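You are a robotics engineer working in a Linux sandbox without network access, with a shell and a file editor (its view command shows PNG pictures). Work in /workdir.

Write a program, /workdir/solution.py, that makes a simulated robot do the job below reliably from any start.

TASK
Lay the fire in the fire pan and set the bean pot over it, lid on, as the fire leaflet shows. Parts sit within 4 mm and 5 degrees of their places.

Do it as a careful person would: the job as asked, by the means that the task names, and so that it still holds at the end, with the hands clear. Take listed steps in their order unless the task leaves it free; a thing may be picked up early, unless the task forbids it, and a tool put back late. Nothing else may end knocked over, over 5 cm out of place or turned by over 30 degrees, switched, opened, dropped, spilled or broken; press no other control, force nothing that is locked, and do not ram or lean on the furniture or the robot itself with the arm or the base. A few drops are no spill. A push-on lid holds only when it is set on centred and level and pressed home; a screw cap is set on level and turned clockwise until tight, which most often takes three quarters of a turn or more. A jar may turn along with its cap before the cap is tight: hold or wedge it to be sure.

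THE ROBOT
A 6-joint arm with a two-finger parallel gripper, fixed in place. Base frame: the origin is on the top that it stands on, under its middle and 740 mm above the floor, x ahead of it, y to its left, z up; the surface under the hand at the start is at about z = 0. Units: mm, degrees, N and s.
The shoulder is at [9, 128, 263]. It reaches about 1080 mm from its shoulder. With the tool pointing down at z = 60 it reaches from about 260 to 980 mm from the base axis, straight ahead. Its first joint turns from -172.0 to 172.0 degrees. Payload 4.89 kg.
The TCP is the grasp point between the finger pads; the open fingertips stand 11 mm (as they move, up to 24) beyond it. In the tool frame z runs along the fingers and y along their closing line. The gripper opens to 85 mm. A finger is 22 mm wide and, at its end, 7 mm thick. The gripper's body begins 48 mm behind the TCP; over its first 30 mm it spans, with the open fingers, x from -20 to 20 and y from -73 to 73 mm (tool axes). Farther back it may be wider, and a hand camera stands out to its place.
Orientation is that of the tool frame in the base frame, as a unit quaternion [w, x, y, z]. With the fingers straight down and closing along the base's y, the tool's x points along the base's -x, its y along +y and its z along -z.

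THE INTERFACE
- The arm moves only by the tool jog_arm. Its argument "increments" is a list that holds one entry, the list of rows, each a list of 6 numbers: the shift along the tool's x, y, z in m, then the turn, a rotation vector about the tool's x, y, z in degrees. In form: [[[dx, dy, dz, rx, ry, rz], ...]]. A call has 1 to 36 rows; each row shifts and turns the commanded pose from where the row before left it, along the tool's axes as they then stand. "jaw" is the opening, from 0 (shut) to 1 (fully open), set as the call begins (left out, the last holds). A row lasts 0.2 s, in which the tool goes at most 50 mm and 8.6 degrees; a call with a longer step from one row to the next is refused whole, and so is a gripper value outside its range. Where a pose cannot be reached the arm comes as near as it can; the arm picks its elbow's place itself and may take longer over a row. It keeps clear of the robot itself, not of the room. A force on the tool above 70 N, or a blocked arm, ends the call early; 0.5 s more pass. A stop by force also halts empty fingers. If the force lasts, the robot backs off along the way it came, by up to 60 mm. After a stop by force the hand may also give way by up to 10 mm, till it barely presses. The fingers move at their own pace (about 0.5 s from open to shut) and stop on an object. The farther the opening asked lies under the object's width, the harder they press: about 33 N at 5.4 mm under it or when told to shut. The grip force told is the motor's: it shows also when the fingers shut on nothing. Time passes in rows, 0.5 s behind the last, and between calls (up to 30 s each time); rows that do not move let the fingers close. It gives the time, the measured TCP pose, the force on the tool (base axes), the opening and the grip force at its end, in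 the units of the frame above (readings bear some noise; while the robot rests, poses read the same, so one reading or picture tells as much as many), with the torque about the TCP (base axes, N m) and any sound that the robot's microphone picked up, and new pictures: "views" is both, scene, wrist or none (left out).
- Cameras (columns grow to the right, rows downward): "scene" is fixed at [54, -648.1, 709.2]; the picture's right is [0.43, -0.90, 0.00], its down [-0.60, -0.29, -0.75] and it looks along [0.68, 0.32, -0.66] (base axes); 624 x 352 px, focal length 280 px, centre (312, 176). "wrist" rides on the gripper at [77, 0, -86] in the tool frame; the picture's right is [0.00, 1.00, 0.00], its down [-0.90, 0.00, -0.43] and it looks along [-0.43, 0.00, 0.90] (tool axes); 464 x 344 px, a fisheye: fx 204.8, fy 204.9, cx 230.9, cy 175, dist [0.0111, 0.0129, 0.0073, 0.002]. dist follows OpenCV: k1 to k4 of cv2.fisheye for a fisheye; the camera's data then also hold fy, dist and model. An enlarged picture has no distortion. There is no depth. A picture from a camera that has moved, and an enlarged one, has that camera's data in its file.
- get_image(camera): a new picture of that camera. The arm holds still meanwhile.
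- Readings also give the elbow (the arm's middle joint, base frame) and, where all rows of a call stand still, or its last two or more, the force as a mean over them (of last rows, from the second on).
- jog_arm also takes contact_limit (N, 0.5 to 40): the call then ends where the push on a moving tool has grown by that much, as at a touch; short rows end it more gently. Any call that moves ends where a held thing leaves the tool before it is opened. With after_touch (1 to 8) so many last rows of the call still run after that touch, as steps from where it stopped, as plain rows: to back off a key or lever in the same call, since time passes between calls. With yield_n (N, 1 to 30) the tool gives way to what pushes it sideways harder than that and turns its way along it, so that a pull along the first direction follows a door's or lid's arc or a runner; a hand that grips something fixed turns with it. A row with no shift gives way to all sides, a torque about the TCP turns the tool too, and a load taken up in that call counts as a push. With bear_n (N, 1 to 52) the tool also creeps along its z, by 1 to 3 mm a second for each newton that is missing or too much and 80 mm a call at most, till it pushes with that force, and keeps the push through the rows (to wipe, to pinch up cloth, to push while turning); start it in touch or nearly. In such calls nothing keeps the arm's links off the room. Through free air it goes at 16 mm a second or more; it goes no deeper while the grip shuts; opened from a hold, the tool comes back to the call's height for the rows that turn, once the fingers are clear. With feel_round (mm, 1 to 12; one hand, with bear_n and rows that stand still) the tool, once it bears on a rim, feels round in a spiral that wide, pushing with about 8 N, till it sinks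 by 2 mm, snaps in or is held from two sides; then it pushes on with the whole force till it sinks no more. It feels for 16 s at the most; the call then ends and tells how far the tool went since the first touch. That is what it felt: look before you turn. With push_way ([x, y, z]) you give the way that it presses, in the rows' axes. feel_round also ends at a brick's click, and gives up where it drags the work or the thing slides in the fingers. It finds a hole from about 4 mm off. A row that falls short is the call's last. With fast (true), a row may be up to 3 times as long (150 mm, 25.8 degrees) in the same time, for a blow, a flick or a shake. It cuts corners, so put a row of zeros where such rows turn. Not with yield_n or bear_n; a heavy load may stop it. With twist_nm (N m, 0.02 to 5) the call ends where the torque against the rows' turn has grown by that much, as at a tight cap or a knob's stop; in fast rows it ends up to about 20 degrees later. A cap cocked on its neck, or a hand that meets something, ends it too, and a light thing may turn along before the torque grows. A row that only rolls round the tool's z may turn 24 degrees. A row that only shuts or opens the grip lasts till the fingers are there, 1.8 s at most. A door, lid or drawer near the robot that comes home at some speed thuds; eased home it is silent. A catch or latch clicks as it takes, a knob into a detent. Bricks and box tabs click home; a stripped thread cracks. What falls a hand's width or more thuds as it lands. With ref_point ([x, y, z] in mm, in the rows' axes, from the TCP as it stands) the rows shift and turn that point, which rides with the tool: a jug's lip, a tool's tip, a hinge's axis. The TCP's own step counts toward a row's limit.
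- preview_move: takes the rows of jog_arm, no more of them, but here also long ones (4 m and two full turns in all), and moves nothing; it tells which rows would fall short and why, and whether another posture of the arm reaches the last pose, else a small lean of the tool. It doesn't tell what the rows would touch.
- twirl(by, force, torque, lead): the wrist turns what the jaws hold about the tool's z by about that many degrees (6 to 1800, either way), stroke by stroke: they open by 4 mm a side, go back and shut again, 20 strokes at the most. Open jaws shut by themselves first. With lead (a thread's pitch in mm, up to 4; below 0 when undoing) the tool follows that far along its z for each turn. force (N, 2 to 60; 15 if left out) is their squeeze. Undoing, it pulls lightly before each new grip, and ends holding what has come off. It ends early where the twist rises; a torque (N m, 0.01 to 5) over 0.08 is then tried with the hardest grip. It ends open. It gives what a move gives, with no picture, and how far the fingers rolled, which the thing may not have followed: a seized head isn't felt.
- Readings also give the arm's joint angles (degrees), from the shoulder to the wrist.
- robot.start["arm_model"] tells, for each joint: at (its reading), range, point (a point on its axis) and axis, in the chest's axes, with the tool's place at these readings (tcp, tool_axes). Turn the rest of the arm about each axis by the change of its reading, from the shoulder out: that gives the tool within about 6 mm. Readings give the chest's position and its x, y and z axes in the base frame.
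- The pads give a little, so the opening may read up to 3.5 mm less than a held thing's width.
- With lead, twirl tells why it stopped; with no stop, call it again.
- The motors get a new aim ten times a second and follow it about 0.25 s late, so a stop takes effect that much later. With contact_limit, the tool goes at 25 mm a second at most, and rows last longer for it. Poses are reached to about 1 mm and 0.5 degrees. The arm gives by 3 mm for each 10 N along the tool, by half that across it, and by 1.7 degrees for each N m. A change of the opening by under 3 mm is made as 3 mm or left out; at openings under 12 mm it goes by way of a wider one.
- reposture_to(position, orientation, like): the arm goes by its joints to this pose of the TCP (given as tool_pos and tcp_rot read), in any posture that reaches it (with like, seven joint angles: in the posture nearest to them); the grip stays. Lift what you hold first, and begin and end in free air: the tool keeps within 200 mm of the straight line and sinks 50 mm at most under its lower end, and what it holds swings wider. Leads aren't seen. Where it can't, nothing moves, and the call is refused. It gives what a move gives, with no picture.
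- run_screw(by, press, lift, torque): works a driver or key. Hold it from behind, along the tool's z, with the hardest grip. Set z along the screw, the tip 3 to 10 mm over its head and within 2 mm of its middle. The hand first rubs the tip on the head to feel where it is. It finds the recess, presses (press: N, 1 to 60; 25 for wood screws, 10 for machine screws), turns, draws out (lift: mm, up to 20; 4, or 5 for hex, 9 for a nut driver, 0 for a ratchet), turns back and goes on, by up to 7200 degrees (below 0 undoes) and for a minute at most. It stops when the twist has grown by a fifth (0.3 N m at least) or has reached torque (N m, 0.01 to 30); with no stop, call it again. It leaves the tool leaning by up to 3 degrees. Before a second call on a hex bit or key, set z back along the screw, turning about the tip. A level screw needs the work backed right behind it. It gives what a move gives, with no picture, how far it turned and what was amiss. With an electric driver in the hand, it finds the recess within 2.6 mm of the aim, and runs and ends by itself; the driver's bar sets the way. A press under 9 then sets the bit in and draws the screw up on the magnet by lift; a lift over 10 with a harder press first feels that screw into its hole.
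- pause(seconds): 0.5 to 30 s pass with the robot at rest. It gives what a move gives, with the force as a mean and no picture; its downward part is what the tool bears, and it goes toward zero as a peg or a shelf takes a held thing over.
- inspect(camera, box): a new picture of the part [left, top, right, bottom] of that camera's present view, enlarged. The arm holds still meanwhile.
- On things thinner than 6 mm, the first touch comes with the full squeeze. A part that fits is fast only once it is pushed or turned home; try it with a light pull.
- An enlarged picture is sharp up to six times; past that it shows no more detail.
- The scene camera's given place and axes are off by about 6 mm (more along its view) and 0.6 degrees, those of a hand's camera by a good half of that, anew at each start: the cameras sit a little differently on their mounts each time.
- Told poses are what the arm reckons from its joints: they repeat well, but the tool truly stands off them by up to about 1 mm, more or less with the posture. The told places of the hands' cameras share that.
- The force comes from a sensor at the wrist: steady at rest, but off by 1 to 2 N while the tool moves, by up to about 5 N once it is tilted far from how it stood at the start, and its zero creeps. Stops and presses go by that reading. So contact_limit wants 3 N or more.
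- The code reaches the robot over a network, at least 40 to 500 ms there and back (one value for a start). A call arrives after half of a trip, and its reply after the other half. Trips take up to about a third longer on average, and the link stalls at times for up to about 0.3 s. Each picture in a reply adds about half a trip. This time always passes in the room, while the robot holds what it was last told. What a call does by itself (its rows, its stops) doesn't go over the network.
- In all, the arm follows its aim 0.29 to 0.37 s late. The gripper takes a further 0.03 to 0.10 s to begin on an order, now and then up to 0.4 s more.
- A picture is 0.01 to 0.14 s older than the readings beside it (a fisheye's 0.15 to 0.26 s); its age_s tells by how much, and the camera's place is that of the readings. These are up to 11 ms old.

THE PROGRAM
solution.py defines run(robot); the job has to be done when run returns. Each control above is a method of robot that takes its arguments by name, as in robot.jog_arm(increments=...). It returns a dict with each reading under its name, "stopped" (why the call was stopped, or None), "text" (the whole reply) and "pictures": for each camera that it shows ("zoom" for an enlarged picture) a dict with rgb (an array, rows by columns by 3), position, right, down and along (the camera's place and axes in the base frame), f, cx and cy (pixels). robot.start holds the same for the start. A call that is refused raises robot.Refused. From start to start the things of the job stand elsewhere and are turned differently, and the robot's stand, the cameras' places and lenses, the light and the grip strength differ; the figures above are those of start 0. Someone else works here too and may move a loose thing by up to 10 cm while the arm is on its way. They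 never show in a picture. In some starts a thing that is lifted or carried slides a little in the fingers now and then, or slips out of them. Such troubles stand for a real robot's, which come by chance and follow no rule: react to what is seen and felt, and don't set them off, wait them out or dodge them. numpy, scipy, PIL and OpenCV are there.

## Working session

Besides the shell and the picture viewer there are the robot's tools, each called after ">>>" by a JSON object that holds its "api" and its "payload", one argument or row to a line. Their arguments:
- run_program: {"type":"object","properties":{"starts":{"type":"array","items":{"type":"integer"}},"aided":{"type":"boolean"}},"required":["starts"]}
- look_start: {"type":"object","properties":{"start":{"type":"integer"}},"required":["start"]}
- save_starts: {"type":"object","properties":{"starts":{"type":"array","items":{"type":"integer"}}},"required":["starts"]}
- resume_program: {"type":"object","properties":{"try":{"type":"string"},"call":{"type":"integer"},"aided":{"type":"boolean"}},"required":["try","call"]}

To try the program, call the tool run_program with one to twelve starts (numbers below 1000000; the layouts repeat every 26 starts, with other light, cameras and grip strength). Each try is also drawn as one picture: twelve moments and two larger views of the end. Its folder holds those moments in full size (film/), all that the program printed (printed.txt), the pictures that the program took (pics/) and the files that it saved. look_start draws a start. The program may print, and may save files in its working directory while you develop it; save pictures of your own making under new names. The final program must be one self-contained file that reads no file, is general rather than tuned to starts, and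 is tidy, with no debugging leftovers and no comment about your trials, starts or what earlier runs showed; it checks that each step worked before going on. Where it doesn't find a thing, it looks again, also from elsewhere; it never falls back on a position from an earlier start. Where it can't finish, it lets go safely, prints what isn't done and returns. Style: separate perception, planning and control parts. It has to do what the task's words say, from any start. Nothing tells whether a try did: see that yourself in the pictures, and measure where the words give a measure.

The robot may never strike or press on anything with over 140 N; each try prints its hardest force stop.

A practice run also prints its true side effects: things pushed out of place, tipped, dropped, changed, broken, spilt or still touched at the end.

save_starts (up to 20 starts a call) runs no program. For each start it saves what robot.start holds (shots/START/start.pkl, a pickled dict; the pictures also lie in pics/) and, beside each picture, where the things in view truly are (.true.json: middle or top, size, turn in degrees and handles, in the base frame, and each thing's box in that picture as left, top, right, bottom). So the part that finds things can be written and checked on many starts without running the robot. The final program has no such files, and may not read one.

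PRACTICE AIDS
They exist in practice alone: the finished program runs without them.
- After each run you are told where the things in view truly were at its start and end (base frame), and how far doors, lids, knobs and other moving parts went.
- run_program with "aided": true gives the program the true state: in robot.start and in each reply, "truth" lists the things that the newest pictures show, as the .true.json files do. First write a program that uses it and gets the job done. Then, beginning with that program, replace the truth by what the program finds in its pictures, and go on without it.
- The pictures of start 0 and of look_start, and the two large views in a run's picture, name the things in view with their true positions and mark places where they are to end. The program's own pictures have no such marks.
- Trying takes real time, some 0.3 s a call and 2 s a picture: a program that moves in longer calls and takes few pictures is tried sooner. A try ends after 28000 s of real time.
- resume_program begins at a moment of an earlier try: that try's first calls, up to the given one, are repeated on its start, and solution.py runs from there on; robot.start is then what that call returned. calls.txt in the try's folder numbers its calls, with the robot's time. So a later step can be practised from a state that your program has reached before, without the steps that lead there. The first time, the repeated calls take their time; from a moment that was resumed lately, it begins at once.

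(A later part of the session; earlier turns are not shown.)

```bash
cd /workdir && cat src/38_scene.py src/50_arm.py
```

```text
def find_in_hand(held, view, others):
    """Where a held part sits in the fingers, in the tool frame, and how well the picture bears that out.

    Most often it sits as it did; else it has slid or turned between the pads.
    """
    hand = view.hand.pose
    frame, guess = hand @ shift(z=PINCH_DEPTH), held.moved(hand)
    sag = np.array([1.0, 1.5, 1.5, 7.0, 2.0, 2.0]) * (held.shape in (RING, POT))
    tries = []
    for along, down, pitch in ((1, 0.7, 0.4), (4, 4, 7), (4, 3, 30), (14, 12, 24), (60, 1, 1)):
        spread = np.hypot(sag, (along, 0.9, down, 0.5, pitch, 0.4))
        start = search(guess, [view], others, spread, frame)
        thing = fit(start, [view], others, np.minimum(spread, 2), frame=frame)
        tries.append((thing, merit(thing, [view], others) - 0.05 * min(len(tries), 2)))
        if max(share for _, share in tries) > 0.82:
            break
    thing, share = best_of(tries)
    return thing.moved(inverse(hand)), share


class Scene:
    """What is known of the things on the table."""

    # In mm and degrees; the rest of the task's tolerance is left for errors of sight.
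    WELL_LAID, STILL_IN_PLACE = (2.3, 2.5), (3.3, 4.0)
    LARGEST_FIRST = (GRATE, RING, POT, LID, STICK, STARTER, LEG)

    def __init__(self, mat, steps):
        self.mat, self.steps, self.pan = mat, steps, None
        self.fixtures, self.loose = [Thing(PEDESTAL, np.eye(4))], []
        self.shunned = []       # spaces that the hand keeps out of
        self.traces = []        # parts as they lay before they were taken or lost from sight
        self.phantoms = []      # parts as they seemed to lie, where none could then be taken
        self.suspects = []      # things that the fixed camera has once failed to show

    @property
    def built(self):
        return [step.part for step in self.steps if step.part]

    @property
    def parts(self):
        return self.loose + self.built

    @property
    def open_steps(self):
        """The steps that may be done next."""
        undone = [step for step in self.steps if not step.part]
        return [step for step in undone if step.tier == undone[0].tier]

    def things(self, *without):
        return [thing for thing in [self.pan, *self.fixtures, *self.parts] if thing and thing not in without]

    def lacking(self, kind):
        """How many parts of a kind are neither laid nor known to lie about."""
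        return sum(step.kind is kind for step in self.steps) - sum(part.shape is kind for part in self.parts)

    @property
    def any_lacking(self):
        return len(self.parts) < len(self.steps)

    def forget(self, part):
        self.traces = [part, *(other for other in self.traces if other is not part)]
        self.loose = [other for other in self.loose if other is not part]
        for step in self.steps:
            step.part = None if step.part is part else step.part

    def dismiss(self, part):
        """Forget a part that isn't as it seemed, and be slower to find one there again."""
        self.phantoms.append(copy.copy(part))
        self.forget(part)

    def over_pan(self, points, margin=0.0):
        return abs(apply(inverse(self.pan.pose), points)[:, :2]).max(axis=1) < PAN.high[0] + margin

    def hindrances(self, step):
        """The parts that have to go before a step: those astray in the pan and those laid out of turn."""
        strays = [part for part in self.loose if self.over_pan(part.points, -2).any()]
        return strays + [later.part for later in self.steps
                         if later.part and later.tier > step.tier and later.kind is not LEG]

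    def burdens(self, part):
        """The parts that lie on or over a part."""
        swept = np.vstack([part.points + Z * rise for rise in range(5, 40, 8)])
        return [other for other in self.parts
                if other is not part and other.middle[2] > part.middle[2] and other.nearest(swept, 1.0) < -1.5]

    def find_pan(self, views):
        """Find the pan, or measure it anew. Where it has been moved, all that stands in it has gone along."""
        found = []
        if self.pan:
            pan = copy.copy(self.pan)
            found.append((pan, remeasure(pan, views, self.things(self.pan), gain=0.15)))
        if not any(share > 0.5 for _, share in found):
            found += detect(PAN, 1, views, self.fixtures, self.mat, least=0.3 if self.pan else 0.45)
        if found:
            seen, along = surest(found, [])[0], yaw_of(self.mat.pose)
            pose = level(*seen.position[:2], MAT_TOP, along + wrap(yaw_of(seen.pose) - along, 90))
            for part in self.built:
                part.pose = pose @ inverse(self.pan.pose) @ part.pose
            if not self.pan or gap(pose, self.pan.pose)[0] > 0.01:
                self.pan = Thing(PAN, pose)
        return self.pan

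    def trace_mat(self, views):
        """Find the mat's edges closely, and keep clear of the leaflet that stands behind the pan."""
        mat = border_by_colour(self.mat, views)
        mat = search(mat, views, self.things(), (6, 5, 0.1, 0.01, 0.01, 0.3), mat.pose)
        self.mat = fit(mat, views, self.things(), (3, 3, 0.1, 0.01, 0.01, 0.3))
        self.fixtures.append(Thing(MAT_BULK, self.mat.pose))
        x, y, _ = apply(inverse(self.mat.pose), self.pan.position)
        behind = shift(x) @ turn(Z * 180 * (y < 0)) @ shift(y=MAT_SIZE[1] / 2 + 35)
        self.shunned = [Thing(LEAFLET_SPACE, self.mat.pose @ behind)]

    def confirm(self, part, views):
        """Measure a loose part anew. Tells whether the last of the pictures still shows it there."""
        others = self.things(part)
        thing, share = resettle(part, views, others, 5.0, askew=True)
        if share < 0.85 and part.shape is not LEG:
            thing, share = best_of([(thing, share), locate(part.shape, part.pose, views, others, self.mat)])
        if len(views) > 1:
            thing, share = settle(part.shape, thing.pose, views[-1:], others, 3.0, known=True)
        if share < 0.6 or part.shape is STICK and support(thing, views[-1:], others, ends=True)[0] < 0.25:
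            self.dismiss(part)
            return False
        part.pose = thing.pose
        return True

    def update(self, views):
        """Measure anew the parts that the pictures show, and look in them for all that lack or are in doubt."""
        self.find_pan(views)
        laid, present = [step for step in self.steps if step.part], self.parts
        goals = [Thing(step.kind, self.goal(step)) for step in self.open_steps]
        for step in reversed(laid):
            if not self._stays(step, views):
                self.loose.append(step.part)
                step.part = None
        for (finder, sure), kind in itertools.product(((detect, 0.75), (rummage, 0.45)), self.LARGEST_FIRST):
            doubted = [part for part in self.loose
                       if part.shape is kind and remeasure(part, views, self.things(part), askew=True) < sure]
            if doubted or self.lacking(kind):
                guesses = [guess for guess in self.traces + goals if guess.shape is kind and guess not in self.parts]
                found = self._borne_out(doubted + guesses, views, present)
                for part in doubted:
                    self.forget(part)
                holders = sum(thing.shape is HOLDER for thing in self.fixtures)
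                sought = LEG_IN_HOLDER if kind is LEG and finder is detect and holders < len(CORNERS) else kind
                found += finder(sought, self.lacking(kind), views, self.things(), self.mat)
                found = [(part, share - self._mistrust(part)) for part, share in found]
                for part in surest([pair for pair in found if pair[1] > 0.35], self.parts)[:self.lacking(kind)]:
                    self._add(part, views)
        for step in self.steps:
            self._sort_out(step, self.STILL_IN_PLACE if step in laid else self.WELL_LAID)

    def _stays(self, step, views):
        """Measure a laid part anew; tells whether it is still in its place. A covered one shows less clearly."""
        part = step.part
        covered = any(other.middle[2] > part.middle[2] + 5 and other.nearest(part.points, 30.0) < 30
                      for other in self.built if other.shape is not LEG)
        share = remeasure(part, views, self.things(part), gain=0.2 if covered else 0.1)
        least = 0.22 if covered or part.shape is LEG else 0.56
        return share > least and self.in_place(step, part, self.STILL_IN_PLACE)

    def _borne_out(self, guesses, views, present):
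        """Those guesses that the pictures bear out, as (thing, merit); less will do for what was `present`."""
        found = []
        for part in guesses:
            share = remeasure(part, views, self.things(part), askew=True, unseen=0.6 * (part in present))
            if share > (0.3 if part in present else 0.5):
                found.append((part, share + 0.06 * (part in present)))
        return found

    def _mistrust(self, part):
        """What is taken off a find's merit: the leaflet's drawings and the stand's edges can look like a part."""
        at_stand = part.shape.colour == "wood" and np.hypot(*part.middle[:2]) < 230
        if at_stand or any(space.distance(part.middle[None]) < 25 for space in self.shunned):
            return 1.0
        return 0.17 * sum(phantom.shape is part.shape and np.linalg.norm(phantom.middle - part.middle) < 25
                          for phantom in self.phantoms)

    def _add(self, part, views):
        if part.shape is LEG_IN_HOLDER:
            self.fixtures.append(Thing(HOLDER, part.pose))
            part = Thing(LEG, part.pose)
        elif part.shape is LEG:
            part.pose = part.pose @ turn(Z * np.degrees(np.arctan2(part.pose[2, 1], part.pose[2, 0])))     # x upward
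        self.loose.append(part)
        if part.shape is RING and tilt_of(part.pose) < 1 and abs(part.position[2] - MAT_TOP - REST_HEIGHT) < 1:
            rests = [Thing(RING_RESTS, part.pose @ quarter @ shift(z=-REST_HEIGHT)) for quarter in QUARTERS[:2]]
            self.fixtures.append(max(rests, key=lambda thing: support(thing, views, self.things())[0]))

    def _sort_out(self, step, limits):
        """Count a step as done if one of the parts is in its place, and else as open."""
        if step.part:
            self.loose.append(step.part)
        step.part = next((part for part in self.loose
                          if part.shape is step.kind and self.in_place(step, part, limits)), None)
        self.loose = [part for part in self.loose if part is not step.part]

    def undisturbed(self, view, others):
        """Whether the fixed camera shows the pan and the laid parts still there, as far as it shows them."""
        def missing(thing):
            around, least = [*others, *self.things(thing)], 0.2 if thing.shape is LEG else 0.4
            return support(thing, [view], around)[1] >= 60 and merit(thing, [view], around) < least

        suspects = [thing for thing in [self.pan, *self.built] if thing not in self.suspects and missing(thing)]
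        self.suspects += suspects
        return not suspects

    def goal(self, step):
        """Where a step's part belongs; the ring and the lid go by the parts that bear them."""
        goal, bearers = self.pan.pose @ step.place, self.bearers(step)
        if bearers and step.kind in (RING, LID):
            goal[:2, 3] = np.mean([apply(bearer.pose, Z * bearer.shape.high[2]) for bearer in bearers], axis=0)[:2]
        return goal

    def bearers(self, step):
        """The things that a step's part has to fit into or over."""
        if step.kind is GRATE:
            return [self.pan]
        if step.kind is LEG:
            return [Thing(SOCKET, self.pan.pose @ step.place)]
        return [part for part in self.built if part.shape is {RING: LEG, LID: POT}.get(step.kind)]

    def check(self, step, part, view):
        """Measure a part that has just been set down; if it lies true, it counts as laid."""
        guess = level(*part.position[:2], self.goal(step)[2, 3], yaw_of(part.pose))
        seen, share = settle(step.kind, guess, [view], self.things(part), 4.0, known=True)
        if share < 0.75:
            seen, share = best_of([(seen, share), settle(step.kind, guess, [view], self.things(part), 12.0)])
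        part.pose = seen.pose
        if share > 0.6:
            self._sort_out(step, self.WELL_LAID)
        return step.part is part

    def in_place(self, step, part, limits):
        error = inverse(self.goal(step)) @ part.pose
        spin = abs(wrap(yaw_of(error), step.kind.period)) if step.kind.period else 0.0
        return np.linalg.norm(error[:3, 3]) < limits[0] and max(spin, tilt_of(error)) < limits[1]

    def drift(self, step, view, held):
        """How far beside their known places a step's bearers show in a picture."""
        total, weight = np.zeros(3), 8.0
        for bearer in self.bearers(step):
            others = [held, *self.things(bearer, self.pan)]
            seen = search(bearer, [view], others, (2.5, 2.5, 0.1, 0.01, 0.01, 0.01))
            seen = fit(seen, [view], others, (1.5, 1.5, 0.1, 0.01, 0.01, 0.01))
            share, count = support(seen, [view], others)
            if share > 0.5:
                total, weight = total + (seen.position - bearer.position) * share * count, weight + share * count
        return shift(*(total / max(weight - 8, 8))[:2])


# ======================================================================================
# Control
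# ======================================================================================

class Trouble(Exception):
    """A step went otherwise than planned."""


class NoWay(Trouble):
    """The hand can't be brought to a pose."""


class Disturbed(Trouble):
    """The pan, or something in it, is no longer where it was."""

    def __init__(self):
        super().__init__("the pan or a part in it has been moved")


class Dropped(Trouble):
    """The held part has left the fingers."""


class Arm:
    """Moves the tool through poses and keeps the readings."""

    FULL_OPENING, MOST_ROWS = 85.0, 36
    STICTION = np.repeat([0.5, 0.25], 3)

    def __init__(self, robot):
        self.robot, self.mounts = robot, {"wrist": np.eye(4), "scene": np.eye(4)}
        self.kinematics = Kinematics(robot.start)
        self._read(robot.start)
        self.aim = self.pose
        self.first_views = {camera: View(robot.start["pictures"][camera], self.hand, mount)
                            for camera, mount in self.mounts.items()}
        self.eye = apply(inverse(self.pose), self.first_views["wrist"].eye)

    def _read(self, reply):
        w, x, y, z = reply["tcp_rot"]
        self.pose = shift(*reply["tool_pos"])
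        self.pose[:3, :3] = Rotation.from_quat([x, y, z, w]).as_matrix()
        self.opening = float(np.clip(reply["grip_width"], 0, self.FULL_OPENING))
        self.reply = reply

    @property
    def hand(self):
        return Thing(hand_shape(round(self.opening)), self.pose)

    def _rows(self, poses):
        steps = [inverse(a) @ b for a, b in zip([self.aim, *poses], poses)]
        return [[[*map(float, step[:3, 3] / 1000), *map(float, rotation_vector(step))] for step in steps]]

    def follow(self, poses, **options):
        """Go through the poses, one row each. Tells whether the arm got to the last of them."""
        for first in range(0, len(poses), self.MOST_ROWS):
            part = poses[first:first + self.MOST_ROWS]
            self._read(self.robot.jog_arm(increments=self._rows(part), **options))
            if self.reply["stopped"] or "out of reach" in self.reply["text"]:
                on_row = "row's line" in self.reply["text"]
                self.aim = self._stopping_point([self.aim, *part]) if on_row else self.pose
                if "left the tool" in self.reply["text"]:
                    raise Dropped("it slipped out of the fingers")
                return False
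            self.aim = part[-1]
        return True

    def _stopping_point(self, poses):
        """The pose on the way through `poses` at which the arm has stopped, or its own if it has left that way."""
        best = (2.5, self.pose)
        for a, b in zip(poses, poses[1:]):
            whole, done = step_of(inverse(a) @ b), step_of(inverse(a) @ self.pose)
            done_of_row = whole * np.clip(whole @ done / max(whole @ whole, 1e-9), 0, 1)
            if np.linalg.norm(done - done_of_row) < best[0]:
                best = np.linalg.norm(done - done_of_row), a @ nudge(done_of_row)
        return best[1]

    def reaches(self, goals):
        """Whether the arm can follow a route."""
        poses = self.kinematics.path([self.aim, *goals])
        some = poses[::-(1 + len(poses) // self.MOST_ROWS)][::-1]
        return not self.robot.preview_move(increments=self._rows(some)).get("would fall short")

    def go(self, *goals, pace=45.0, **options):
        return self.follow(self.kinematics.path([self.aim, *goals], pace), **options)

    def trued(self, goal):
        """The aim that brings the tool to a pose near its present one, for all that the arm sags."""
        error = step_of(inverse(self.aim) @ self.pose)
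        return goal @ inverse(nudge(error - np.clip(error, -self.STICTION, self.STICTION)))

    def set_opening(self, opening):
        return self.follow([self.aim], jaw=opening / self.FULL_OPENING)

    def come_to_rest(self):
        """The hand's camera lags behind the readings, so its pictures are true only after a short rest."""
        self._read(self.robot.pause(seconds=0.5))

    def wide_view(self):
        self.come_to_rest()
        return View(self.robot.get_image(camera="wrist")["pictures"]["wrist"], self.hand, self.mounts["wrist"])

    def zoom(self, box, camera="wrist"):
        self.come_to_rest()
        picture = self.robot.inspect(camera=camera, box=[int(value) for value in box])["pictures"]["zoom"]
        return View(picture, self.hand, self.mounts[camera])

    def view(self, points, camera="wrist", margin=10.0):
        """A picture that is enlarged as far as it still takes in the points."""
        wide = self.first_views[camera]
        if camera == "wrist":
            points = apply(wide.hand.pose @ inverse(self.pose), points)
        height, width = wide.colour.shape[:2]
        pixels = np.clip(wide.project(points), 0, (width, height))
        low, high = pixels.min(axis=0) - margin, pixels.max(axis=0) + margin
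        if camera == "wrist" and (high - low).max() > 300:
            return self.wide_view()
        half = np.clip((high - low).max() / 2, 38, 125)
        middle = np.clip((low + high) / 2, half, (width - half, height - half))
        return self.zoom([*(middle - half), *(middle + half)], camera)
```

```bash
cd /workdir && cat src/40_kin.py
```

```text
# ======================================================================================
# Planning
# ======================================================================================

DOWN = turn(Y * 180)
HOVER = 45.0        # how far back from a grip the hand looks, and lets off after it
SHOVE_OPENING = 50
TRAVEL_FLOOR = 75.0     # nothing is carried lower than this, in case a part has been moved unseen


class Kinematics:
    """Which poses the arm reaches in the posture that it starts in, and the ways between them."""

    ELBOW_RANGE, WRIST_RADIUS, ROLL_LIMIT, LIMB_RADIUS = (14.0, 158.5), 200.0, 170.0, 60.0

    def __init__(self, start):
        model = start["arm_model"]
        points, axes = np.array(model["point"]), np.array(model["axis"])
        wrist = points[6] + axes[6] * ((points[5] - points[6]) @ axes[6])
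        self.shoulder = points[0] + start["chest position"]
        self.upper, self.fore, self.link = (np.linalg.norm(np.cross(b - a, axes[1])) for a, b in
                                            ((points[1], points[3]), (points[3], points[4]), (points[4], wrist)))
        self.offset = (wrist - points[0]) @ axes[1]
        self.length = np.linalg.norm(model["tcp"] - wrist)

    def outward(self, point):
        return unit((point - self.shoulder) * (1, 1, 0))

    def _wrist(self, pose):
        """The wrist's middle from the shoulder, the elbow's axis and the direction of the wrist's link."""
        wrist = pose[:3, 3] - self.length * pose[:3, 2] - self.shoulder
        swing = np.arctan2(wrist[1], wrist[0]) - np.arcsin(min(1, self.offset / max(np.hypot(*wrist[:2]), 1e-6)))
        side = np.array([-np.sin(swing), np.cos(swing), 0])
        return wrist, side, unit(np.cross(pose[:3, 2], side))

    def joints(self, pose):
        """The wrist's distance from the base axis, the elbow's bend and the hand's roll."""
        wrist, side, link = self._wrist(pose)
        span = np.linalg.norm(wrist - self.offset * side - self.link * link)
        bend = (span ** 2 - self.upper ** 2 - self.fore ** 2) / (2 * self.upper * self.fore)
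        roll = np.arctan2(link @ pose[:3, 1], -link @ pose[:3, 0])
        return np.hypot(*wrist[:2]), np.degrees(np.arccos(np.clip(bend, -1, 1))), np.degrees(roll)

    def upper_arm(self, pose):
        side = self._wrist(pose)[1]
        return Thing(UPPER_ARM, level(*self.shoulder, np.degrees(np.arctan2(-side[0], side[1]))))

    def limbs(self, pose):
        """Points along the middle of the wrist's three housings."""
        wrist, side, link = self._wrist(pose)
        knee = wrist - self.link * link
        corners = np.array([wrist + 40 * pose[:3, 2], wrist, knee, knee - (self.offset + 20) * side])
        return self.shoulder + np.linspace(corners[:-1], corners[1:], 5).reshape(-1, 3)

    def body(self, pose, elbow):
        """The arm without the hand, roughly, as things that may hide something."""
        limbs = self.limbs(pose)
        balls = [Round(z - 70, z + 70, 70, at=(x, y)) for x, y, z in [*limbs[::2], *np.linspace(limbs[-1], elbow, 8)]]
        return [self.upper_arm(pose), Thing(Shape(balls, grain=140.0), np.eye(4))]

    def leeway(self, pose):
        """How far the pose lies within the arm's limits, roughly in degrees; negative if it is out of reach."""
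        radius, bend, roll = self.joints(pose)
        low, high = self.ELBOW_RANGE
        return min((radius - self.WRIST_RADIUS) / 2, bend - low, 2 * (high - bend), self.ROLL_LIMIT - abs(roll))

    def path(self, poses, pace=45.0):
        """Straight ways from pose to pose in steps of one row, turning the way that the wrist allows."""
        steps = []
        for a, b in zip(poses, poses[1:]):
            change = b @ inverse(a)
            yaw = yaw_of(change)
            lean = rotation_vector(change @ turn(Z * -yaw))
            yaw += 360 * round((self.joints(a)[2] - self.joints(b)[2] - yaw) / 360)
            offset = b[:3, 3] - a[:3, 3]
            swing = np.hypot(yaw, np.linalg.norm(lean))
            count = int(np.ceil(max(np.linalg.norm(offset) / pace, swing / 8.0) - 1e-3))
            for share in np.arange(1, count + 1) / max(count, 1):
                pose = turn(lean * share) @ turn(Z * yaw * share) @ a
                pose[:3, 3] = a[:3, 3] + offset * share
                steps.append(pose)
        return steps or [poses[-1]]


@dataclass(frozen=True, eq=False)
class Grip:
    """The tool's pose in a part's frame, the part's width there, and the opening to come with."""
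    pose: np.ndarray
    width: float
    opening: int
    cost: float
    grounded: bool = False      # the part is so flat that the fingertips have to feel for the mat

    def seated(self, pose):
        """How a part at `pose` in the tool frame sits once the pads have centred it and set it true to their faces."""
        pinch = shift(z=PINCH_DEPTH)
        slip = step_of(inverse(pinch) @ pose @ self.pose @ pinch) * (1, 0, 1, 0, 1, 0)
        return pinch @ nudge(slip) @ inverse(pinch) @ inverse(self.pose)


def _pinches(frame, width, floor, leans, plays=(10, 5), inset=8.0, cost=0.0, grounded=False):
    """Grips that close along the y of `frame`, `inset` mm behind the fingertips, which stay above `floor`."""
    for flip, lean, play in itertools.product((0, 180), sorted({*leans, *np.negative(leans)}), plays):
        dip = inset * np.cos(np.radians(lean)) + 11 * abs(np.sin(np.radians(lean)))
        pose = shift(z=max(0, floor + dip - frame[2, 3])) @ frame @ turn(Z * flip) @ DOWN @ turn(Y * lean)
        yield Grip(pose @ shift(z=inset - finger_reach(width)), width, round(width + 2 * play),
                   cost + 0.2 * (plays[0] - play), grounded)


def _ring_pinches(raised_leans, flat_leans, cost=0.0):
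    """Grips on the ring's rim: for when the fingertips can reach below it, and for when it lies flat."""
    for spin in _spins(90, 360):
        yield from _pinches(spin @ shift(y=42), 17.5, -5, raised_leans, (7, 4), cost=cost)
        yield from _pinches(spin @ shift(y=42), 17.5, 2, flat_leans, (7, 4), cost=cost + 12, grounded=True)


def _shaft_pinches(places, slants, cants=(0,)):
    """Grips on the shaft of a leg that lies or leans. With one that slants to its foot it can be stood up."""
    for along, cant, (floor, cost) in itertools.product(places, cants, ((-6, 6), (-3, 9))):
        for grip in _pinches(shift(along), 12, floor, slants, (8, 4, 2.5), cost=cost + abs(along) / 20 + abs(cant) / 8):
            yield replace(grip, pose=inverse(LYING) @ turn(X * cant) @ grip.pose)


def _spins(step, end=180):
    return [turn(Z * angle) for angle in range(0, end, step)]


@lru_cache(maxsize=None)
def grips(kind):
    """The grips that hold a part well enough to lay it."""
    if kind is GRATE:
        sets = [_pinches(turn(Z * 90), 69.5, 2.5, (0, 10, 20), plays=(4,))]
    elif kind is STARTER:
        sets = [_pinches(spin @ shift(z=-3), STARTER_SIDE, -11, (0, 15, 30, 45), (10, 5, 3)) for spin in _spins(90)]
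    elif kind is STICK:
        sets = [_pinches(shift(x), STICK_SIDE, -5.5, (0, 10, 20, 30, 40), (9, 5, 3), cost=abs(x) / 25)
                for x in (0, -16, 16, -32, 32, -40, 40)]
    elif kind is LEG:
        sets = [_pinches(spin @ shift(z=COLLAR_TOP - 2), 20, 0, (0, 15), (8, 5), inset=16) for spin in _spins(30)]
        sets.append(grip for grip in _shaft_pinches((0, 12, 24), (35, 45, 55)) if grip.pose[2, 2] < 0)
    elif kind is RING:
        sets = [_ring_pinches((0, 8, 16, 20, 24), (0, 10))]
    elif kind is POT:
        sets = [_pinches(spin @ shift(y=47.5), 4.5, 38, (0, 10, 20), plays=(7,)) for spin in _spins(15, 360)]
    else:
        sets = [_pinches(spin @ shift(z=KNOB_TOP - 8), 21.6, 18, (0, 15, 30, 40, 50)) for spin in _spins(15)]
    return [grip for each in sets for grip in each if Thing(kind, inverse(grip.pose)).nearest(
        hand_shape(grip.opening).points, 5.0) > 1]


@lru_cache(maxsize=None)
def makeshift_grips(kind):
    """Also the shallow, canted and steeply leaning grips, which do for moving a part out of a tight spot."""
    if kind is RING:
        return [*grips(kind), *_ring_pinches((30, 36), (17, 24, 32, 40), cost=20)]
    if kind is LEG:
        return [*grips(kind), *_shaft_pinches((0, -18, 18, -36, -52), (0, 20, 40), (0, -15, 15, -30, 30))]
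    if kind not in (STICK, STARTER):
        return grips(kind)
    half, found = kind.high[2], []
    frames = [shift(x) for x in (0, -25, 25, -50, 50)] if kind is STICK else _spins(90)
    for frame, cant, depth in itertools.product(frames, (0, -10, 10, -20, 20), (14.5, 11.5, 8, 4.5)):
        cost = abs(frame[0, 3]) / 25 + abs(cant) / 5 + 40 / depth
        for grip in _pinches(frame, 2 * half, half - depth, (0, 15, 30), (7, 4), cost=cost):
            pose = frame @ turn(X * cant) @ inverse(frame) @ grip.pose
            tips = apply(pose, [(0, side * half, finger_reach(2 * half)) for side in (-1, 1)])
            if tips[:, 2].max() < half - 4:
                found.append(Grip(pose, grip.width + abs(cant) / 10, grip.opening + abs(cant) // 3, grip.cost))
    return grips(kind) + found


class Planner:
    """Chooses grips, viewpoints and routes that keep the hand clear of all that is known."""

    # Ways to climb from a pose: how far aside the hand goes, and after what share of the rise.
    UP_FIRST, ASIDE_FIRST = [(0, 0), *itertools.product((40, 80, 120, 160, 200), (0.5, 0))], [(120, 0), (0, 0)]

    def __init__(self, kinematics, scene, eye):
        self.kinematics, self.scene, self.eye = kinematics, scene, eye
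        self.mishaps = []       # poses of the tool at which something went wrong
        self.felt = []          # spaces in which the fingers have met something that isn't known

    def note_bump(self, pose, opening):
        self.felt += [Thing(UNDER_FINGERTIP, pose @ shift(0, side * (opening / 2 + 4), finger_reach(opening)))
                      for side in (-1, 1)]

    def distances(self, pose, opening, held=None, without=(), enough=20.0):
        """How near the hand, with what it holds, comes to the table, the upper arm, the mat and each thing."""
        points = apply(pose, hand_shape(round(opening)).points)
        if held:
            points = np.vstack([points, apply(pose, held.points)])
        limbs, girth = self.kinematics.limbs(pose), self.kinematics.LIMB_RADIUS
        gaps = [min(points[:, 2].min(), enough), self.kinematics.upper_arm(pose).nearest(points, enough)]
        for thing in [self.scene.mat, *self.scene.shunned, *self.felt, *self.scene.things(*without)]:
            near = points[points[:, 2] < thing.position[2] + thing.shape.radius + enough]
            gaps.append(min(thing.nearest(near, enough), thing.nearest(limbs, enough + girth) - girth))
        return np.array(gaps)

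    def _strain(self, pose):
        """The cost of working at a pose: for its lean, for the arm's limits and for what has gone wrong there."""
        leeway = min(self.kinematics.leeway(each) for each in (pose, pose @ shift(z=-HOVER), shift(z=20) @ pose))
        lean = 180 - tilt_of(pose)
        if leeway < 0 or lean > 62:
            return np.inf
        mishaps = sum((np.array(gap(pose, other)) < (12, 12)).all() for other in self.mishaps)
        return lean / 12 + max(0, 12 - leeway) / 4 + abs(self.kinematics.joints(pose)[2]) / 300 + 2 * mishaps

    def _crowding(self, pose, opening, without):
        """The cost of coming to a grip or leaving it with open fingers, for what stands close by."""
        gaps = 8.0
        for back in (0, HOVER / 2, HOVER):
            gaps = np.minimum(gaps, self.distances(pose @ shift(z=-back), opening, None, without, 8.0))
            if gaps.min() < 1:
                return np.inf
        return ((8 - gaps) ** 2).sum() / 12

    def _placings(self, kind, hold, goal):
        """The tool's poses that put a part at its goal, with their costs; `hold` is the tool in the part's frame."""
        angles = np.arange(0, 360, kind.period or 15) if tilt_of(goal) < 45 else [0]
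        poses = [goal @ turn(Z * angle) @ hold for angle in angles]
        return sorted(((self._strain(pose), pose) for pose in poses), key=lambda pair: pair[0])

    def placing(self, held, opening, goal, start):
        """The best pose of the tool for setting down what it holds, or None."""
        roll = self.kinematics.joints(start)[2]
        options = [(strain + min(self._crowding(pose, opening, ()), 30 + self._crowding(shift(z=4) @ pose, opening, ()))
                    + abs(self.kinematics.joints(pose)[2] - roll) / 200, pose)
                   for strain, pose in self._placings(held.shape, inverse(held.pose), goal) if strain < np.inf]
        cost, pose = min(options, key=lambda pair: pair[0], default=(np.inf, None))
        return pose if cost < np.inf else None

    def grip(self, part, goal, choice=grips, without=()):
        """The best grip with which the part can be both taken and set at its goal, or None."""
        best, without = (np.inf, None), [part, *without]
        options = [(grip.cost + self._strain(part.pose @ grip.pose), grip) for grip in choice(part.shape)]
        for cost, grip in sorted(options, key=lambda pair: pair[0]):
            if cost >= best[0]:
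                break
            cost += self._crowding(part.pose @ grip.pose, grip.opening, without)
            if cost < best[0] and self.distances(part.pose @ grip.pose, grip.width, None, without, 1.0)[3:].min() < 0:
                continue    # the fingers would catch something else as they close
            for strain, pose in self._placings(part.shape, grip.pose, goal) if cost < best[0] else []:
                if cost + strain < best[0] - 0.1:
                    total = cost + strain + self._crowding(pose, grip.opening, without)
                    best = min(best, (total, grip), key=lambda pair: pair[0])
        return best[1]

    def free_spots(self, part):
        """Places where a part can lie with room around it and be taken again, the nearest first."""
        scene, kind = self.scene, part.shape
        others = [thing for thing in scene.things(part) if thing.shape is not MAT_BULK]
        for rests in (thing for thing in scene.fixtures if thing.shape is RING_RESTS and kind is RING):
            spot = Thing(RING, rests.pose @ shift(z=REST_HEIGHT))
            if gap(spot.pose, part.pose)[0] > 6 and not any(overlap(spot, other) for other in others):
                yield spot.pose
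        resting = shift(z=MAT_TOP + 8) @ LYING if kind is LEG else shift(z=MAT_TOP - kind.low[2])
        spots = [scene.mat.pose @ shift(x, y) @ quarter @ resting for x in range(-380, 381, 20)
                 for y in range(-140, 141, 20) for quarter in QUARTERS[:4 if kind is LEG else 2]]
        spots = [spot for spot in spots if 330 < np.hypot(*(spot[:2, 3] - self.kinematics.shoulder[:2])) < 850]
        spots.sort(key=lambda spot: np.linalg.norm(spot[:3, 3] - part.position))
        for room, spot in itertools.product((32.0, 20.0, 8.0), spots):
            points = apply(spot, kind.points[::3])
            inside = (abs(apply(inverse(scene.mat.pose), points)[:, :2]) < MAT_SIZE[:2] / 2 - 10).all()
            if (inside and not scene.over_pan(points, 8).any()
                    and all(other.nearest(points, room) >= room for other in others)
                    and self.grip(Thing(kind, spot), spot, without=[part])):
                yield spot

    def _pushes(self, part):
        """Frames along whose y a block may be pushed, each with how far its face lies behind and how far to push."""
        half = part.shape.high
        across = _spins(90, 360) if part.shape is STARTER else _spins(180, 360)
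        for length, spin in itertools.product((14, 18, 22, 26), across):
            yield spin, half[1], length
        if part.shape is STICK:
            for length, angle, aside in itertools.product((25, 45, 65, 85), (90, 270), (-6, 6, 0)):
                yield turn(Z * angle) @ shift(aside), half[0], length

    def shove(self, part, spot):
        """The tool's poses before and after one open finger pushes a block to where it can be gripped; or None."""
        opening, mat, others = SHOVE_OPENING, self.scene.mat, self.scene.things(part)
        for frame, behind, length in self._pushes(part):
            frame = level(*part.position, yaw_of(part.pose)) @ frame
            moved = part.moved(shift(*frame[:3, 1] * length))
            blocked = any(other.nearest(moved.points, 2.0) < min(2, other.nearest(part.points, 2.0) - 1)
                          for other in others)
            if blocked or unrest(moved, mat) > 1 or mat.distance(moved.position[None])[0] > 35:
                continue
            for depth, flip, cant in itertools.product((10, 7, 3.6, 1.8), (0, 180), (0, 8, 14, 20, 25)):
                tool = frame @ shift(0, -behind - 3, part.shape.high[2] - depth) @ turn(X * cant) @ shift(y=opening / 2)
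                tool = tool @ turn(Z * flip) @ DOWN @ shift(z=-finger_reach(opening))
                poses = [shift(*frame[:3, 1] * (length + 3) * share) @ tool for share in (0, 0.5, 1)]
                clear = part.nearest(apply(tool, hand_shape(opening).points), 2.0) >= 2
                if clear and all(self._strain(pose) + self._crowding(pose, opening, [part]) < np.inf for pose in poses):
                    if self.grip(moved, spot, makeshift_grips, [part]):
                        return tool, poses[-1], moved.pose
                    break
        return None

    def viewpoint(self, points, attitudes, rays, distance, opening, without=()):
        """A pose from which the camera sees the points along one of the `rays` (tool axes), or None."""
        best, target = (0.0, None), (points.min(axis=0) + points.max(axis=0)) / 2
        for rank, (attitude, ray) in enumerate(itertools.product(attitudes, rays)):
            pose = attitude.copy()
            pose[:3, 3] = target - pose[:3, :3] @ (self.eye + unit(np.array(ray)) * distance)
            if best[0] < 1 - 0.02 * rank and self.kinematics.leeway(pose) > 2:
                hidden = [thing.hides(apply(pose, self.eye), points) for thing in self.scene.things(*without)]
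                merit = 1 - np.any(hidden, axis=0).mean() - 0.02 * rank
                if merit > best[0] and self.distances(pose, opening).min() > 15:
                    best = merit, pose
        return best[1]

    def overhead(self, target, yaw):
        """Attitudes of the tool for looking down at a place, the least leaning first."""
        across = np.cross(self.kinematics.outward(target), Z)
        return [turn(across * lean) @ turn(Z * yaw) @ DOWN for lean in (0, 12, -12, 24, -24, 36, -36)]

    def routes(self, start, goal, opening, held=None):
        """Lists of poses that lead from start to goal over all that stands between, the lowest first.

        What is held keeps over the mat and low for as long as there is room, so that it would not fall far.
        """
        def room(pose):
            return self.distances(pose, opening, held).min()

        def free(poses, margin):
            return all(self.kinematics.leeway(pose) > -4 and room(pose) >= margin
                       for pose in self.kinematics.path(poses, 22.0))

        def climb(end, height, detours):
            outward = self.kinematics.outward(end[:3, 3])
            ways = [unit((self.scene.mat.position - end[:3, 3]) * (1, 1, 0))] * bool(held)
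            ways.append(outward * np.sign(550 - (end[:3, 3] - self.kinematics.shoulder) @ outward))
            rise = max(0, height - end[2, 3])
            for way, (aside, first) in itertools.product(ways, detours):
                poses = [shift(*way * across + Z * rise * up) @ end
                         for across, up in ((0, 0), (0, first), (aside, first), (aside, 1))]
                if free(poses[-1:], 18.0) and free(poses, min(10.0, room(end) - 2)):
                    return poses

        def late_climbs(low, high):
            for share in (0.4, 0.5, 0.6, 0.7, 0.8):
                top = shift(*(low - high)[:2, 3] * share) @ high
                poses = [shift(z=(low - high)[2, 3]) @ top, top]
                if free(poses[:1], 18.0) and free([low, *poses, high], 18.0):
                    yield poses

        def lowest(pose):
            points = hand_shape(round(opening)).points
            return apply(pose, np.vstack([points, held.points]) if held else points)[:, 2].min()

        near = gap(start, goal)[0] < 200 or min(lowest(start), lowest(goal)) > TRAVEL_FLOOR
        if near and free([start, goal], min(18.0, room(start) - 1, room(goal) - 1)):
            yield [goal]
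        least = TRAVEL_FLOOR + max(pose[2, 3] - lowest(pose) for pose in (start, goal))
        low = climb(start, least, self.UP_FIRST) if held else None
        for height, detours in itertools.product(np.arange(least, 460, 25), (self.UP_FIRST, self.ASIDE_FIRST)):
            up, down = climb(start, height, detours), climb(goal, height, detours)
            if up and down and free([up[-1], down[-1]], 18.0):
                if low and up[-1][2, 3] > low[-1][2, 3] + 30:
                    for poses in itertools.islice(late_climbs(low[-1], down[-1]), 1):
                        yield low[1:] + poses + down[::-1]
                yield up[1:] + down[::-1]
```

```bash
cd /workdir && cat src/55_job.py
```

```text
class Builder:
    """Carries out the leaflet's steps, checking each one."""

    SURVEY_BOX, SURVEY_RAY = (106, 0, 356, 250), (-0.09, 0, 1)
    MOST_ACTIONS, MOST_TROUBLES_IN_A_ROW = 150, 9
    PROBES = [(0, 0), (0, 0), *[(radius * np.cos(angle), radius * np.sin(angle))
                                for radius in (1.8, 2.8) for angle in np.radians((0, 180, 90, 270)) + radius - 1.8]]

    def __init__(self, robot):
        self.robot, self.arm, self.steps = robot, Arm(robot), leaflet_steps()
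        self.scene = self.planner = None
        self.held = self.grip = None    # the part in the hand, in the tool frame, and the grip on it
        self.pick = self.origin = None  # the poses of the tool and of the part at the last grip
        self.focus = None               # where the work is going on
        self.unsure = False             # whether things may lie otherwise there than is known

    # ---- moving and looking

    def move(self, goal, opening=None):
        """Take the hand to a pose, over whatever is in the way; the fingers change on the way if there is room."""
        arm, planner = self.arm, self.planner
        change = opening is not None and abs(opening - arm.opening) > 1
        early = change and planner.distances(arm.aim, opening).min() > 4
        routes = planner.routes(arm.aim, goal, max(arm.opening, opening * early if change else 0), self.held)
        route = next(filter(arm.reaches, itertools.islice(routes, 8)), None)
        if route is None:
            planner.mishaps.append(goal)
            raise NoWay("there is no clear way for the hand")
        options = {"jaw": opening / arm.FULL_OPENING} if early else {}
        if not arm.go(*route, pace=35.0 if self.held else 45.0, **options):
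            raise Trouble("the arm stopped on its way")
        if change and not early:
            arm.set_opening(opening)

    def move_to_look(self, pose, opening=Arm.FULL_OPENING):
        """Tells whether the camera could be brought to a viewpoint."""
        try:
            if pose is not None:
                self.move(pose, opening)
        except NoWay:
            return False
        return pose is not None

    def look_down(self, target, distance, attitudes, ray=SURVEY_RAY):
        """Bring the camera over a place; tells whether that could be done."""
        return self.move_to_look(self.planner.viewpoint(
            target[None], attitudes, [ray], distance, Arm.FULL_OPENING, self.scene.things(self.scene.fixtures[0])))

    def sweep(self, aside=-20.0, distance=400.0, spin=0.0):
        """Pictures from above, all along the mat."""
        frame = self.scene.mat.pose
        targets = apply(frame, [(x, aside, MAT_TOP) for x in (-280, -90, 100, 290)])
        return [self.arm.zoom(self.SURVEY_BOX) for target in targets
                if self.look_down(target, distance, self.planner.overhead(target, yaw_of(frame) + spin))]

    def study(self, place):
        """Pictures of a place and its surroundings from four sides."""
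        target, views = np.array([*place[:2], 50.0]), []
        around = target + 150 * np.array([X, Y, -X, -Y])
        for spin, side in ((0, 1), (0, -1), (90, -1), (90, 1)):
            attitudes = self.planner.overhead(target, yaw_of(self.scene.mat.pose) + spin)
            if self.look_down(target, 370, attitudes, (-0.1, 0.4 * side, 1)):
                views.append(self.arm.view(around))
        return views

    def side_view(self):
        """A picture of the pan and of what stands in it, from the fixed camera."""
        pan = self.scene.pan
        return self.arm.view(np.vstack([pan.points, pan.position + Z * 220]), "scene", 6.0)

    def undisturbed(self):
        arm, view = self.arm, self.side_view()
        held = [self.held.moved(arm.pose)] if self.held else []
        return self.scene.undisturbed(view, held + arm.kinematics.body(arm.pose, arm.reply["elbow"]))

    def find_workplace(self):
        """Find the mat in the first pictures, or else by looking around."""
        arm = self.arm
        views = list(arm.first_views.values())
        for bearing in (0, -45, 45, None):
            mat = find_mat(views)
            if mat:
                self.scene = Scene(mat, self.steps)
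                self.planner = Planner(arm.kinematics, self.scene, arm.eye)
                return
            if bearing is not None:
                arm.go(turn(Z * bearing) @ shift(550, 0, 450) @ DOWN)
                views.append(arm.wide_view())
        raise Trouble("the mat is nowhere to be seen")

    def survey(self):
        """Find the pan, true the cameras on it, and find the parts."""
        scene = self.scene
        for aside, spin in ((-20, 0), (60, 30), (-60, -30)):
            views = self.sweep(aside, spin=spin)
            if scene.find_pan(views):
                break
        else:
            raise Trouble("the pan is nowhere to be seen")
        middle, along = scene.pan.position + Z * PAN_RIM, turn(Z * yaw_of(scene.pan.pose))
        close = [self.arm.zoom(self.SURVEY_BOX)
                 for spin, lean, distance in ((0, -22, 290), (-120, 0, 190), (0, 0, 190), (120, 0, 190))
                 if self.look_down(middle, distance, [along @ turn(Y * lean) @ turn(Z * spin) @ DOWN])]
        calibrate(scene.pan, [view for view in close + views if view.shows(scene.pan.points).mean() > 0.5])
        scene.trace_mat(views)
        scene.update(views + close[:1])
        if scene.any_lacking:
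            scene.update(self.sweep(40, 360, 25))
        align(self.side_view(), [scene.pan, *scene.parts])

    def look_around(self):
        """See how things lie where the work was going on; look for lost parts in the pan and then everywhere."""
        scene = self.scene
        scene.update(self.study(self.focus))
        if scene.any_lacking and np.linalg.norm((self.focus - scene.pan.position)[:2]) > 60:
            scene.update(self.study(scene.pan.position))
        for aside, distance, spin in ((-20, 400, 0), (50, 360, 30), (-80, 360, -30)):
            if scene.any_lacking:
                scene.update(self.sweep(aside, distance, spin))
        self.unsure = False

    # ---- taking a part

    def confirm(self, part, views):
        if not self.scene.confirm(part, views):
            raise Trouble("it is no longer where it was")

    def examine(self, part, attitudes, opening):
        """Measure a part from close by and somewhat aside; gives the pictures taken."""
        self.focus = part.middle
        rays = [(x, y, 1) for x in (-0.15, -0.4, 0.1) for y in (0.45, -0.45)] + [(-0.15, 0, 1)]
        pose = self.planner.viewpoint(part.points[::7], attitudes, rays, 190 + part.shape.radius, opening, [part])
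        if not self.move_to_look(pose, opening):
            return []
        views = [self.arm.view(part.points)]
        self.confirm(part, views)
        return views

    def take(self, part, grip):
        """Grip a part and lift it; gives False if a close look shows that the grip has to be chosen anew."""
        arm = self.arm
        views = self.examine(part, [part.pose @ grip.pose], grip.opening)
        self.pick = part.pose @ grip.pose
        self.move(self.pick @ shift(z=-HOVER), grip.opening)
        self.confirm(part, [*views, arm.view(part.points)])
        self.pick = part.pose @ grip.pose
        if self.planner.distances(self.pick, grip.opening, without=[part]).min() < -0.5:
            return False
        hover, target = arm.trued(self.pick @ shift(z=-HOVER)), arm.trued(self.pick)
        if not arm.go(hover, target, pace=5.0, contact_limit=6.0) and gap(arm.pose, self.pick)[0] > 3:
            self.planner.note_bump(arm.pose, arm.opening)
            arm.go(hover)
            raise Trouble("the fingers met something on their way to it")
        if grip.grounded:
            arm.go(shift(z=-6) @ arm.aim, pace=1.0, contact_limit=3.0)
            arm.go(shift(z=0.7) @ arm.aim)
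        hold, self.pick = grip.seated(inverse(arm.pose) @ part.pose), arm.aim
        arm.set_opening(0)
        closed_well = abs(arm.opening - grip.width) < min(4, grip.width / 2)
        if not (closed_well and self.undisturbed()):
            arm.set_opening(grip.opening)
            arm.go(hover)
            raise Disturbed() if closed_well else Trouble("the fingers did not close on it as they should")
        self.scene.forget(part)
        self.planner.felt = []
        self.held, self.grip, self.origin = Thing(part.shape, hold), grip, part.pose
        if not arm.go(shift(z=part.shape.entry + 12) @ arm.aim, pace=10.0) and arm.reply["stopped"]:
            raise Trouble("it did not lift")
        return True

    def shove(self, part, start, end, result):
        """Push a part with one finger, which first feels for the mat so as to pass just over it."""
        arm = self.arm
        self.move(start @ shift(z=-HOVER), SHOVE_OPENING)
        arm.go(arm.trued(shift(z=4) @ start), pace=5.0, contact_limit=6.0)
        arm.go(arm.trued(shift(z=-3) @ start), pace=1.0, contact_limit=3.0)
        if arm.pose[2, 3] < start[2, 3] + 2:
            clear = shift(z=0.7) @ arm.aim
            arm.go(clear, end @ inverse(start) @ clear, pace=3.0, contact_limit=8.0)
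            part.pose = result
        arm.go(shift(z=HOVER) @ arm.aim, pace=12.0)
        self.focus, self.unsure = part.middle, True

    def clear(self, parts):
        """Move one of these parts to a better place, or else one that lies on or next to them."""
        scene, planner = self.scene, self.planner
        near = [other for other in scene.loose if other not in parts
                and any(other.nearest(part.points, 30.0) < 30 for part in parts)]
        for group in (parts, near):
            free = sorted((part for part in group if not scene.burdens(part)), key=lambda part: -part.middle[2])
            spots = [(part, spot) for part in free for spot in itertools.islice(planner.free_spots(part), 3)]
            for part, spot in spots:
                if grip := planner.grip(part, spot, makeshift_grips):
                    return self.take(part, grip) and self.set_aside(spot)
            for part, spot in spots[::3]:
                if part.shape in (STICK, STARTER) and (plan := planner.shove(part, spot)):
                    return self.shove(part, *plan)
        self.focus, planner.felt = parts[0].middle, []
        if parts[0] in scene.loose:
            scene.dismiss(parts[0])
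        raise Trouble("no grip on it is free")

    # ---- setting it down

    def sight(self, step):
        """Measure the held part and its place in one picture; gives the place."""
        arm, scene = self.arm, self.scene
        if arm.opening < self.grip.width / 3:
            raise Dropped("the fingers have shut on nothing")
        goal = scene.goal(step)
        view = arm.view(np.vstack([self.held.moved(arm.pose).points, apply(goal, step.kind.points)]))
        held, share = find_in_hand(self.held, view, scene.things())
        if share < 0.35:
            raise Trouble("it can't be made out in the fingers")
        self.held = held
        return scene.drift(step, view, held.moved(arm.pose)) @ goal

    def lower(self, place, beyond):
        """Go down until the held part touches; tells how far over `place` the tool then is."""
        arm = self.arm
        arm.go(shift(z=-beyond) @ arm.trued(place), pace=1.5, contact_limit=4.0)
        return arm.pose[2, 3] - place[2, 3]

    def release(self):
        """Let go and draw back; gives the part as it was left."""
        arm = self.arm
        part, self.held = self.held.moved(arm.pose), None
        self.scene.loose.append(part)
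        arm.set_opening(self.grip.opening)
        arm.go(arm.aim @ shift(z=-HOVER), pace=12.0)
        return part

    def approach(self, goal, height):
        """Bring the held part over a goal; gives the turn about the goal's z at which it will lie there."""
        place = self.planner.placing(self.held, self.grip.opening, goal, self.arm.aim)
        if place is None:
            raise Trouble("there is no room for the hand at its place")
        self.move(shift(z=height) @ place)
        self.focus = goal[:3, 3]
        return inverse(goal) @ place @ self.held.pose

    def set_aside(self, spot):
        spin = self.approach(spot, 15)
        for _ in range(3):      # a swinging load can pass for a touch
            self.arm.come_to_rest()
            if self.lower(spot @ spin @ inverse(self.held.pose), 12) < 5:
                break
        self.release().pose = spot @ spin

    def put_back(self):
        """Return the held part to where it was taken from."""
        arm = self.arm
        self.move(shift(z=self.held.shape.entry + 12) @ self.pick)
        arm.go(shift(z=-4) @ self.pick, pace=2.5, contact_limit=4.0)
        self.release().pose = self.origin

    def line_up(self, step):
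        """Bring the held part over its place, again if it has shifted in the fingers; gives its pose for there."""
        for _ in range(3):
            held, spin = self.held, self.approach(self.scene.goal(step), step.kind.entry + 25)
            if not self.undisturbed():
                raise Disturbed()
            goal = self.sight(step)
            if (np.array(gap(held.pose, self.held.pose)) < (12, 7)).all():
                return goal, spin
        raise Trouble("it does not keep still in the fingers")

    def lay(self, step):
        """Set the held part in its place. One that does not go in is lifted and tried again, a little aside."""
        arm, entry = self.arm, step.kind.entry
        goal, spin = self.line_up(step)
        for probe in self.PROBES if entry else self.PROBES[:1]:
            arm.go(arm.trued(shift(z=entry + 9) @ goal @ spin @ inverse(self.held.pose)), pace=8.0, contact_limit=10.0)
            goal = self.sight(step)
            place = shift(*probe) @ goal @ spin @ inverse(self.held.pose)
            arm.go(arm.trued(shift(z=entry + 4) @ place), pace=8.0, contact_limit=10.0)
            proud = self.lower(place, 6)
            if proud < (3 + entry / 10 if entry else 9):
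                break
            arm.go(shift(z=entry + 9 - min(proud, entry)) @ arm.aim, pace=5.0)
        else:
            raise Trouble("it does not go into its place")
        aside = (place - arm.pose)[:2, 3]
        if not entry and np.linalg.norm(aside) > 1.2:
            arm.go(shift(z=4) @ arm.aim, shift(*aside, 4) @ arm.aim, pace=4.0)
            arm.go(shift(z=-10) @ arm.aim, pace=1.5, contact_limit=4.0)
        part = self.release()
        if not self.scene.check(step, part, arm.view(part.points)):
            raise Trouble("it does not lie true")

    # ---- the whole job

    def advance(self, steps):
        """Do one of the open steps, or first clear away one thing that hinders them."""
        scene = self.scene
        wanted = [part for part in scene.loose if part.shape is steps[0].kind]
        hindrances = scene.hindrances(steps[0])
        if len(hindrances) == 1 and hindrances[0] in wanted:
            wanted = hindrances
        elif hindrances:
            return self.clear(hindrances)
        if not wanted:
            raise Trouble("it is nowhere to be seen")
        wanted = sorted(wanted, key=lambda part: gap(part.pose, scene.pan.pose)[0])
        for step, part in itertools.product(steps, wanted):
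            if not scene.burdens(part) and (grip := self.planner.grip(part, scene.goal(step))):
                return self.take(part, grip) and self.lay(step)
        self.clear(wanted)

    def all_in_place(self):
        """Look the finished work over, the last time with the hand drawn well clear."""
        scene = self.scene
        self.focus = scene.pan.position
        views = self.study(self.focus)
        self.arm.go(shift(z=40) @ self.arm.aim)
        scene.update(views)
        self.unsure = not self.undisturbed()
        return not (scene.open_steps or self.unsure)

    def take_note(self, trouble):
        self.unsure = True
        if isinstance(trouble, Disturbed):
            self.focus = self.scene.pan.position
        elif self.pick is not None:
            self.planner.mishaps.append(self.pick)
        if isinstance(trouble, Dropped):
            self.focus, self.held = self.arm.pose[:3, 3], None

    def build(self):
        """Work until all is in place. Raises the last trouble if the work doesn't get on."""
        self.find_workplace()
        self.survey()
        self.focus, troubles, most_laid = self.scene.pan.position, 0, 0
        for _ in range(self.MOST_ACTIONS):
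            try:
                if self.held:
                    self.put_back()
                elif self.unsure:
                    self.look_around()
                elif self.scene.open_steps:
                    self.advance(self.scene.open_steps)
                elif self.all_in_place():
                    return
            except (Trouble, self.robot.Refused) as trouble:
                self.take_note(trouble)
                troubles += 1
                if troubles >= self.MOST_TROUBLES_IN_A_ROW:
                    raise
            if len(self.scene.built) > most_laid:
                troubles, most_laid = 0, len(self.scene.built)
        raise Trouble("the work does not get on")

    def let_go(self):
        """Set down whatever is held, straight below, and draw the hand back."""
        arm = self.arm
        with contextlib.suppress(Trouble, self.robot.Refused):
            if self.held:
                drop = self.held.moved(arm.pose).points[:, 2].min()
                arm.go(shift(z=-drop) @ arm.aim, pace=5.0, contact_limit=4.0)
                self.release()
            arm.go(shift(z=60) @ arm.aim, contact_limit=10.0)


def run(robot):
    builder = Builder(robot)
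    try:
        builder.build()
    except (Trouble, robot.Refused) as trouble:
        builder.let_go()
        undone = [step.name for step in builder.steps if not step.part]
        print(f"Stopped: {trouble}. Not done: {', '.join(undone) or 'the last check'}.")
    else:
        print("The fire is laid and the pot stands over it, lid on.")
```

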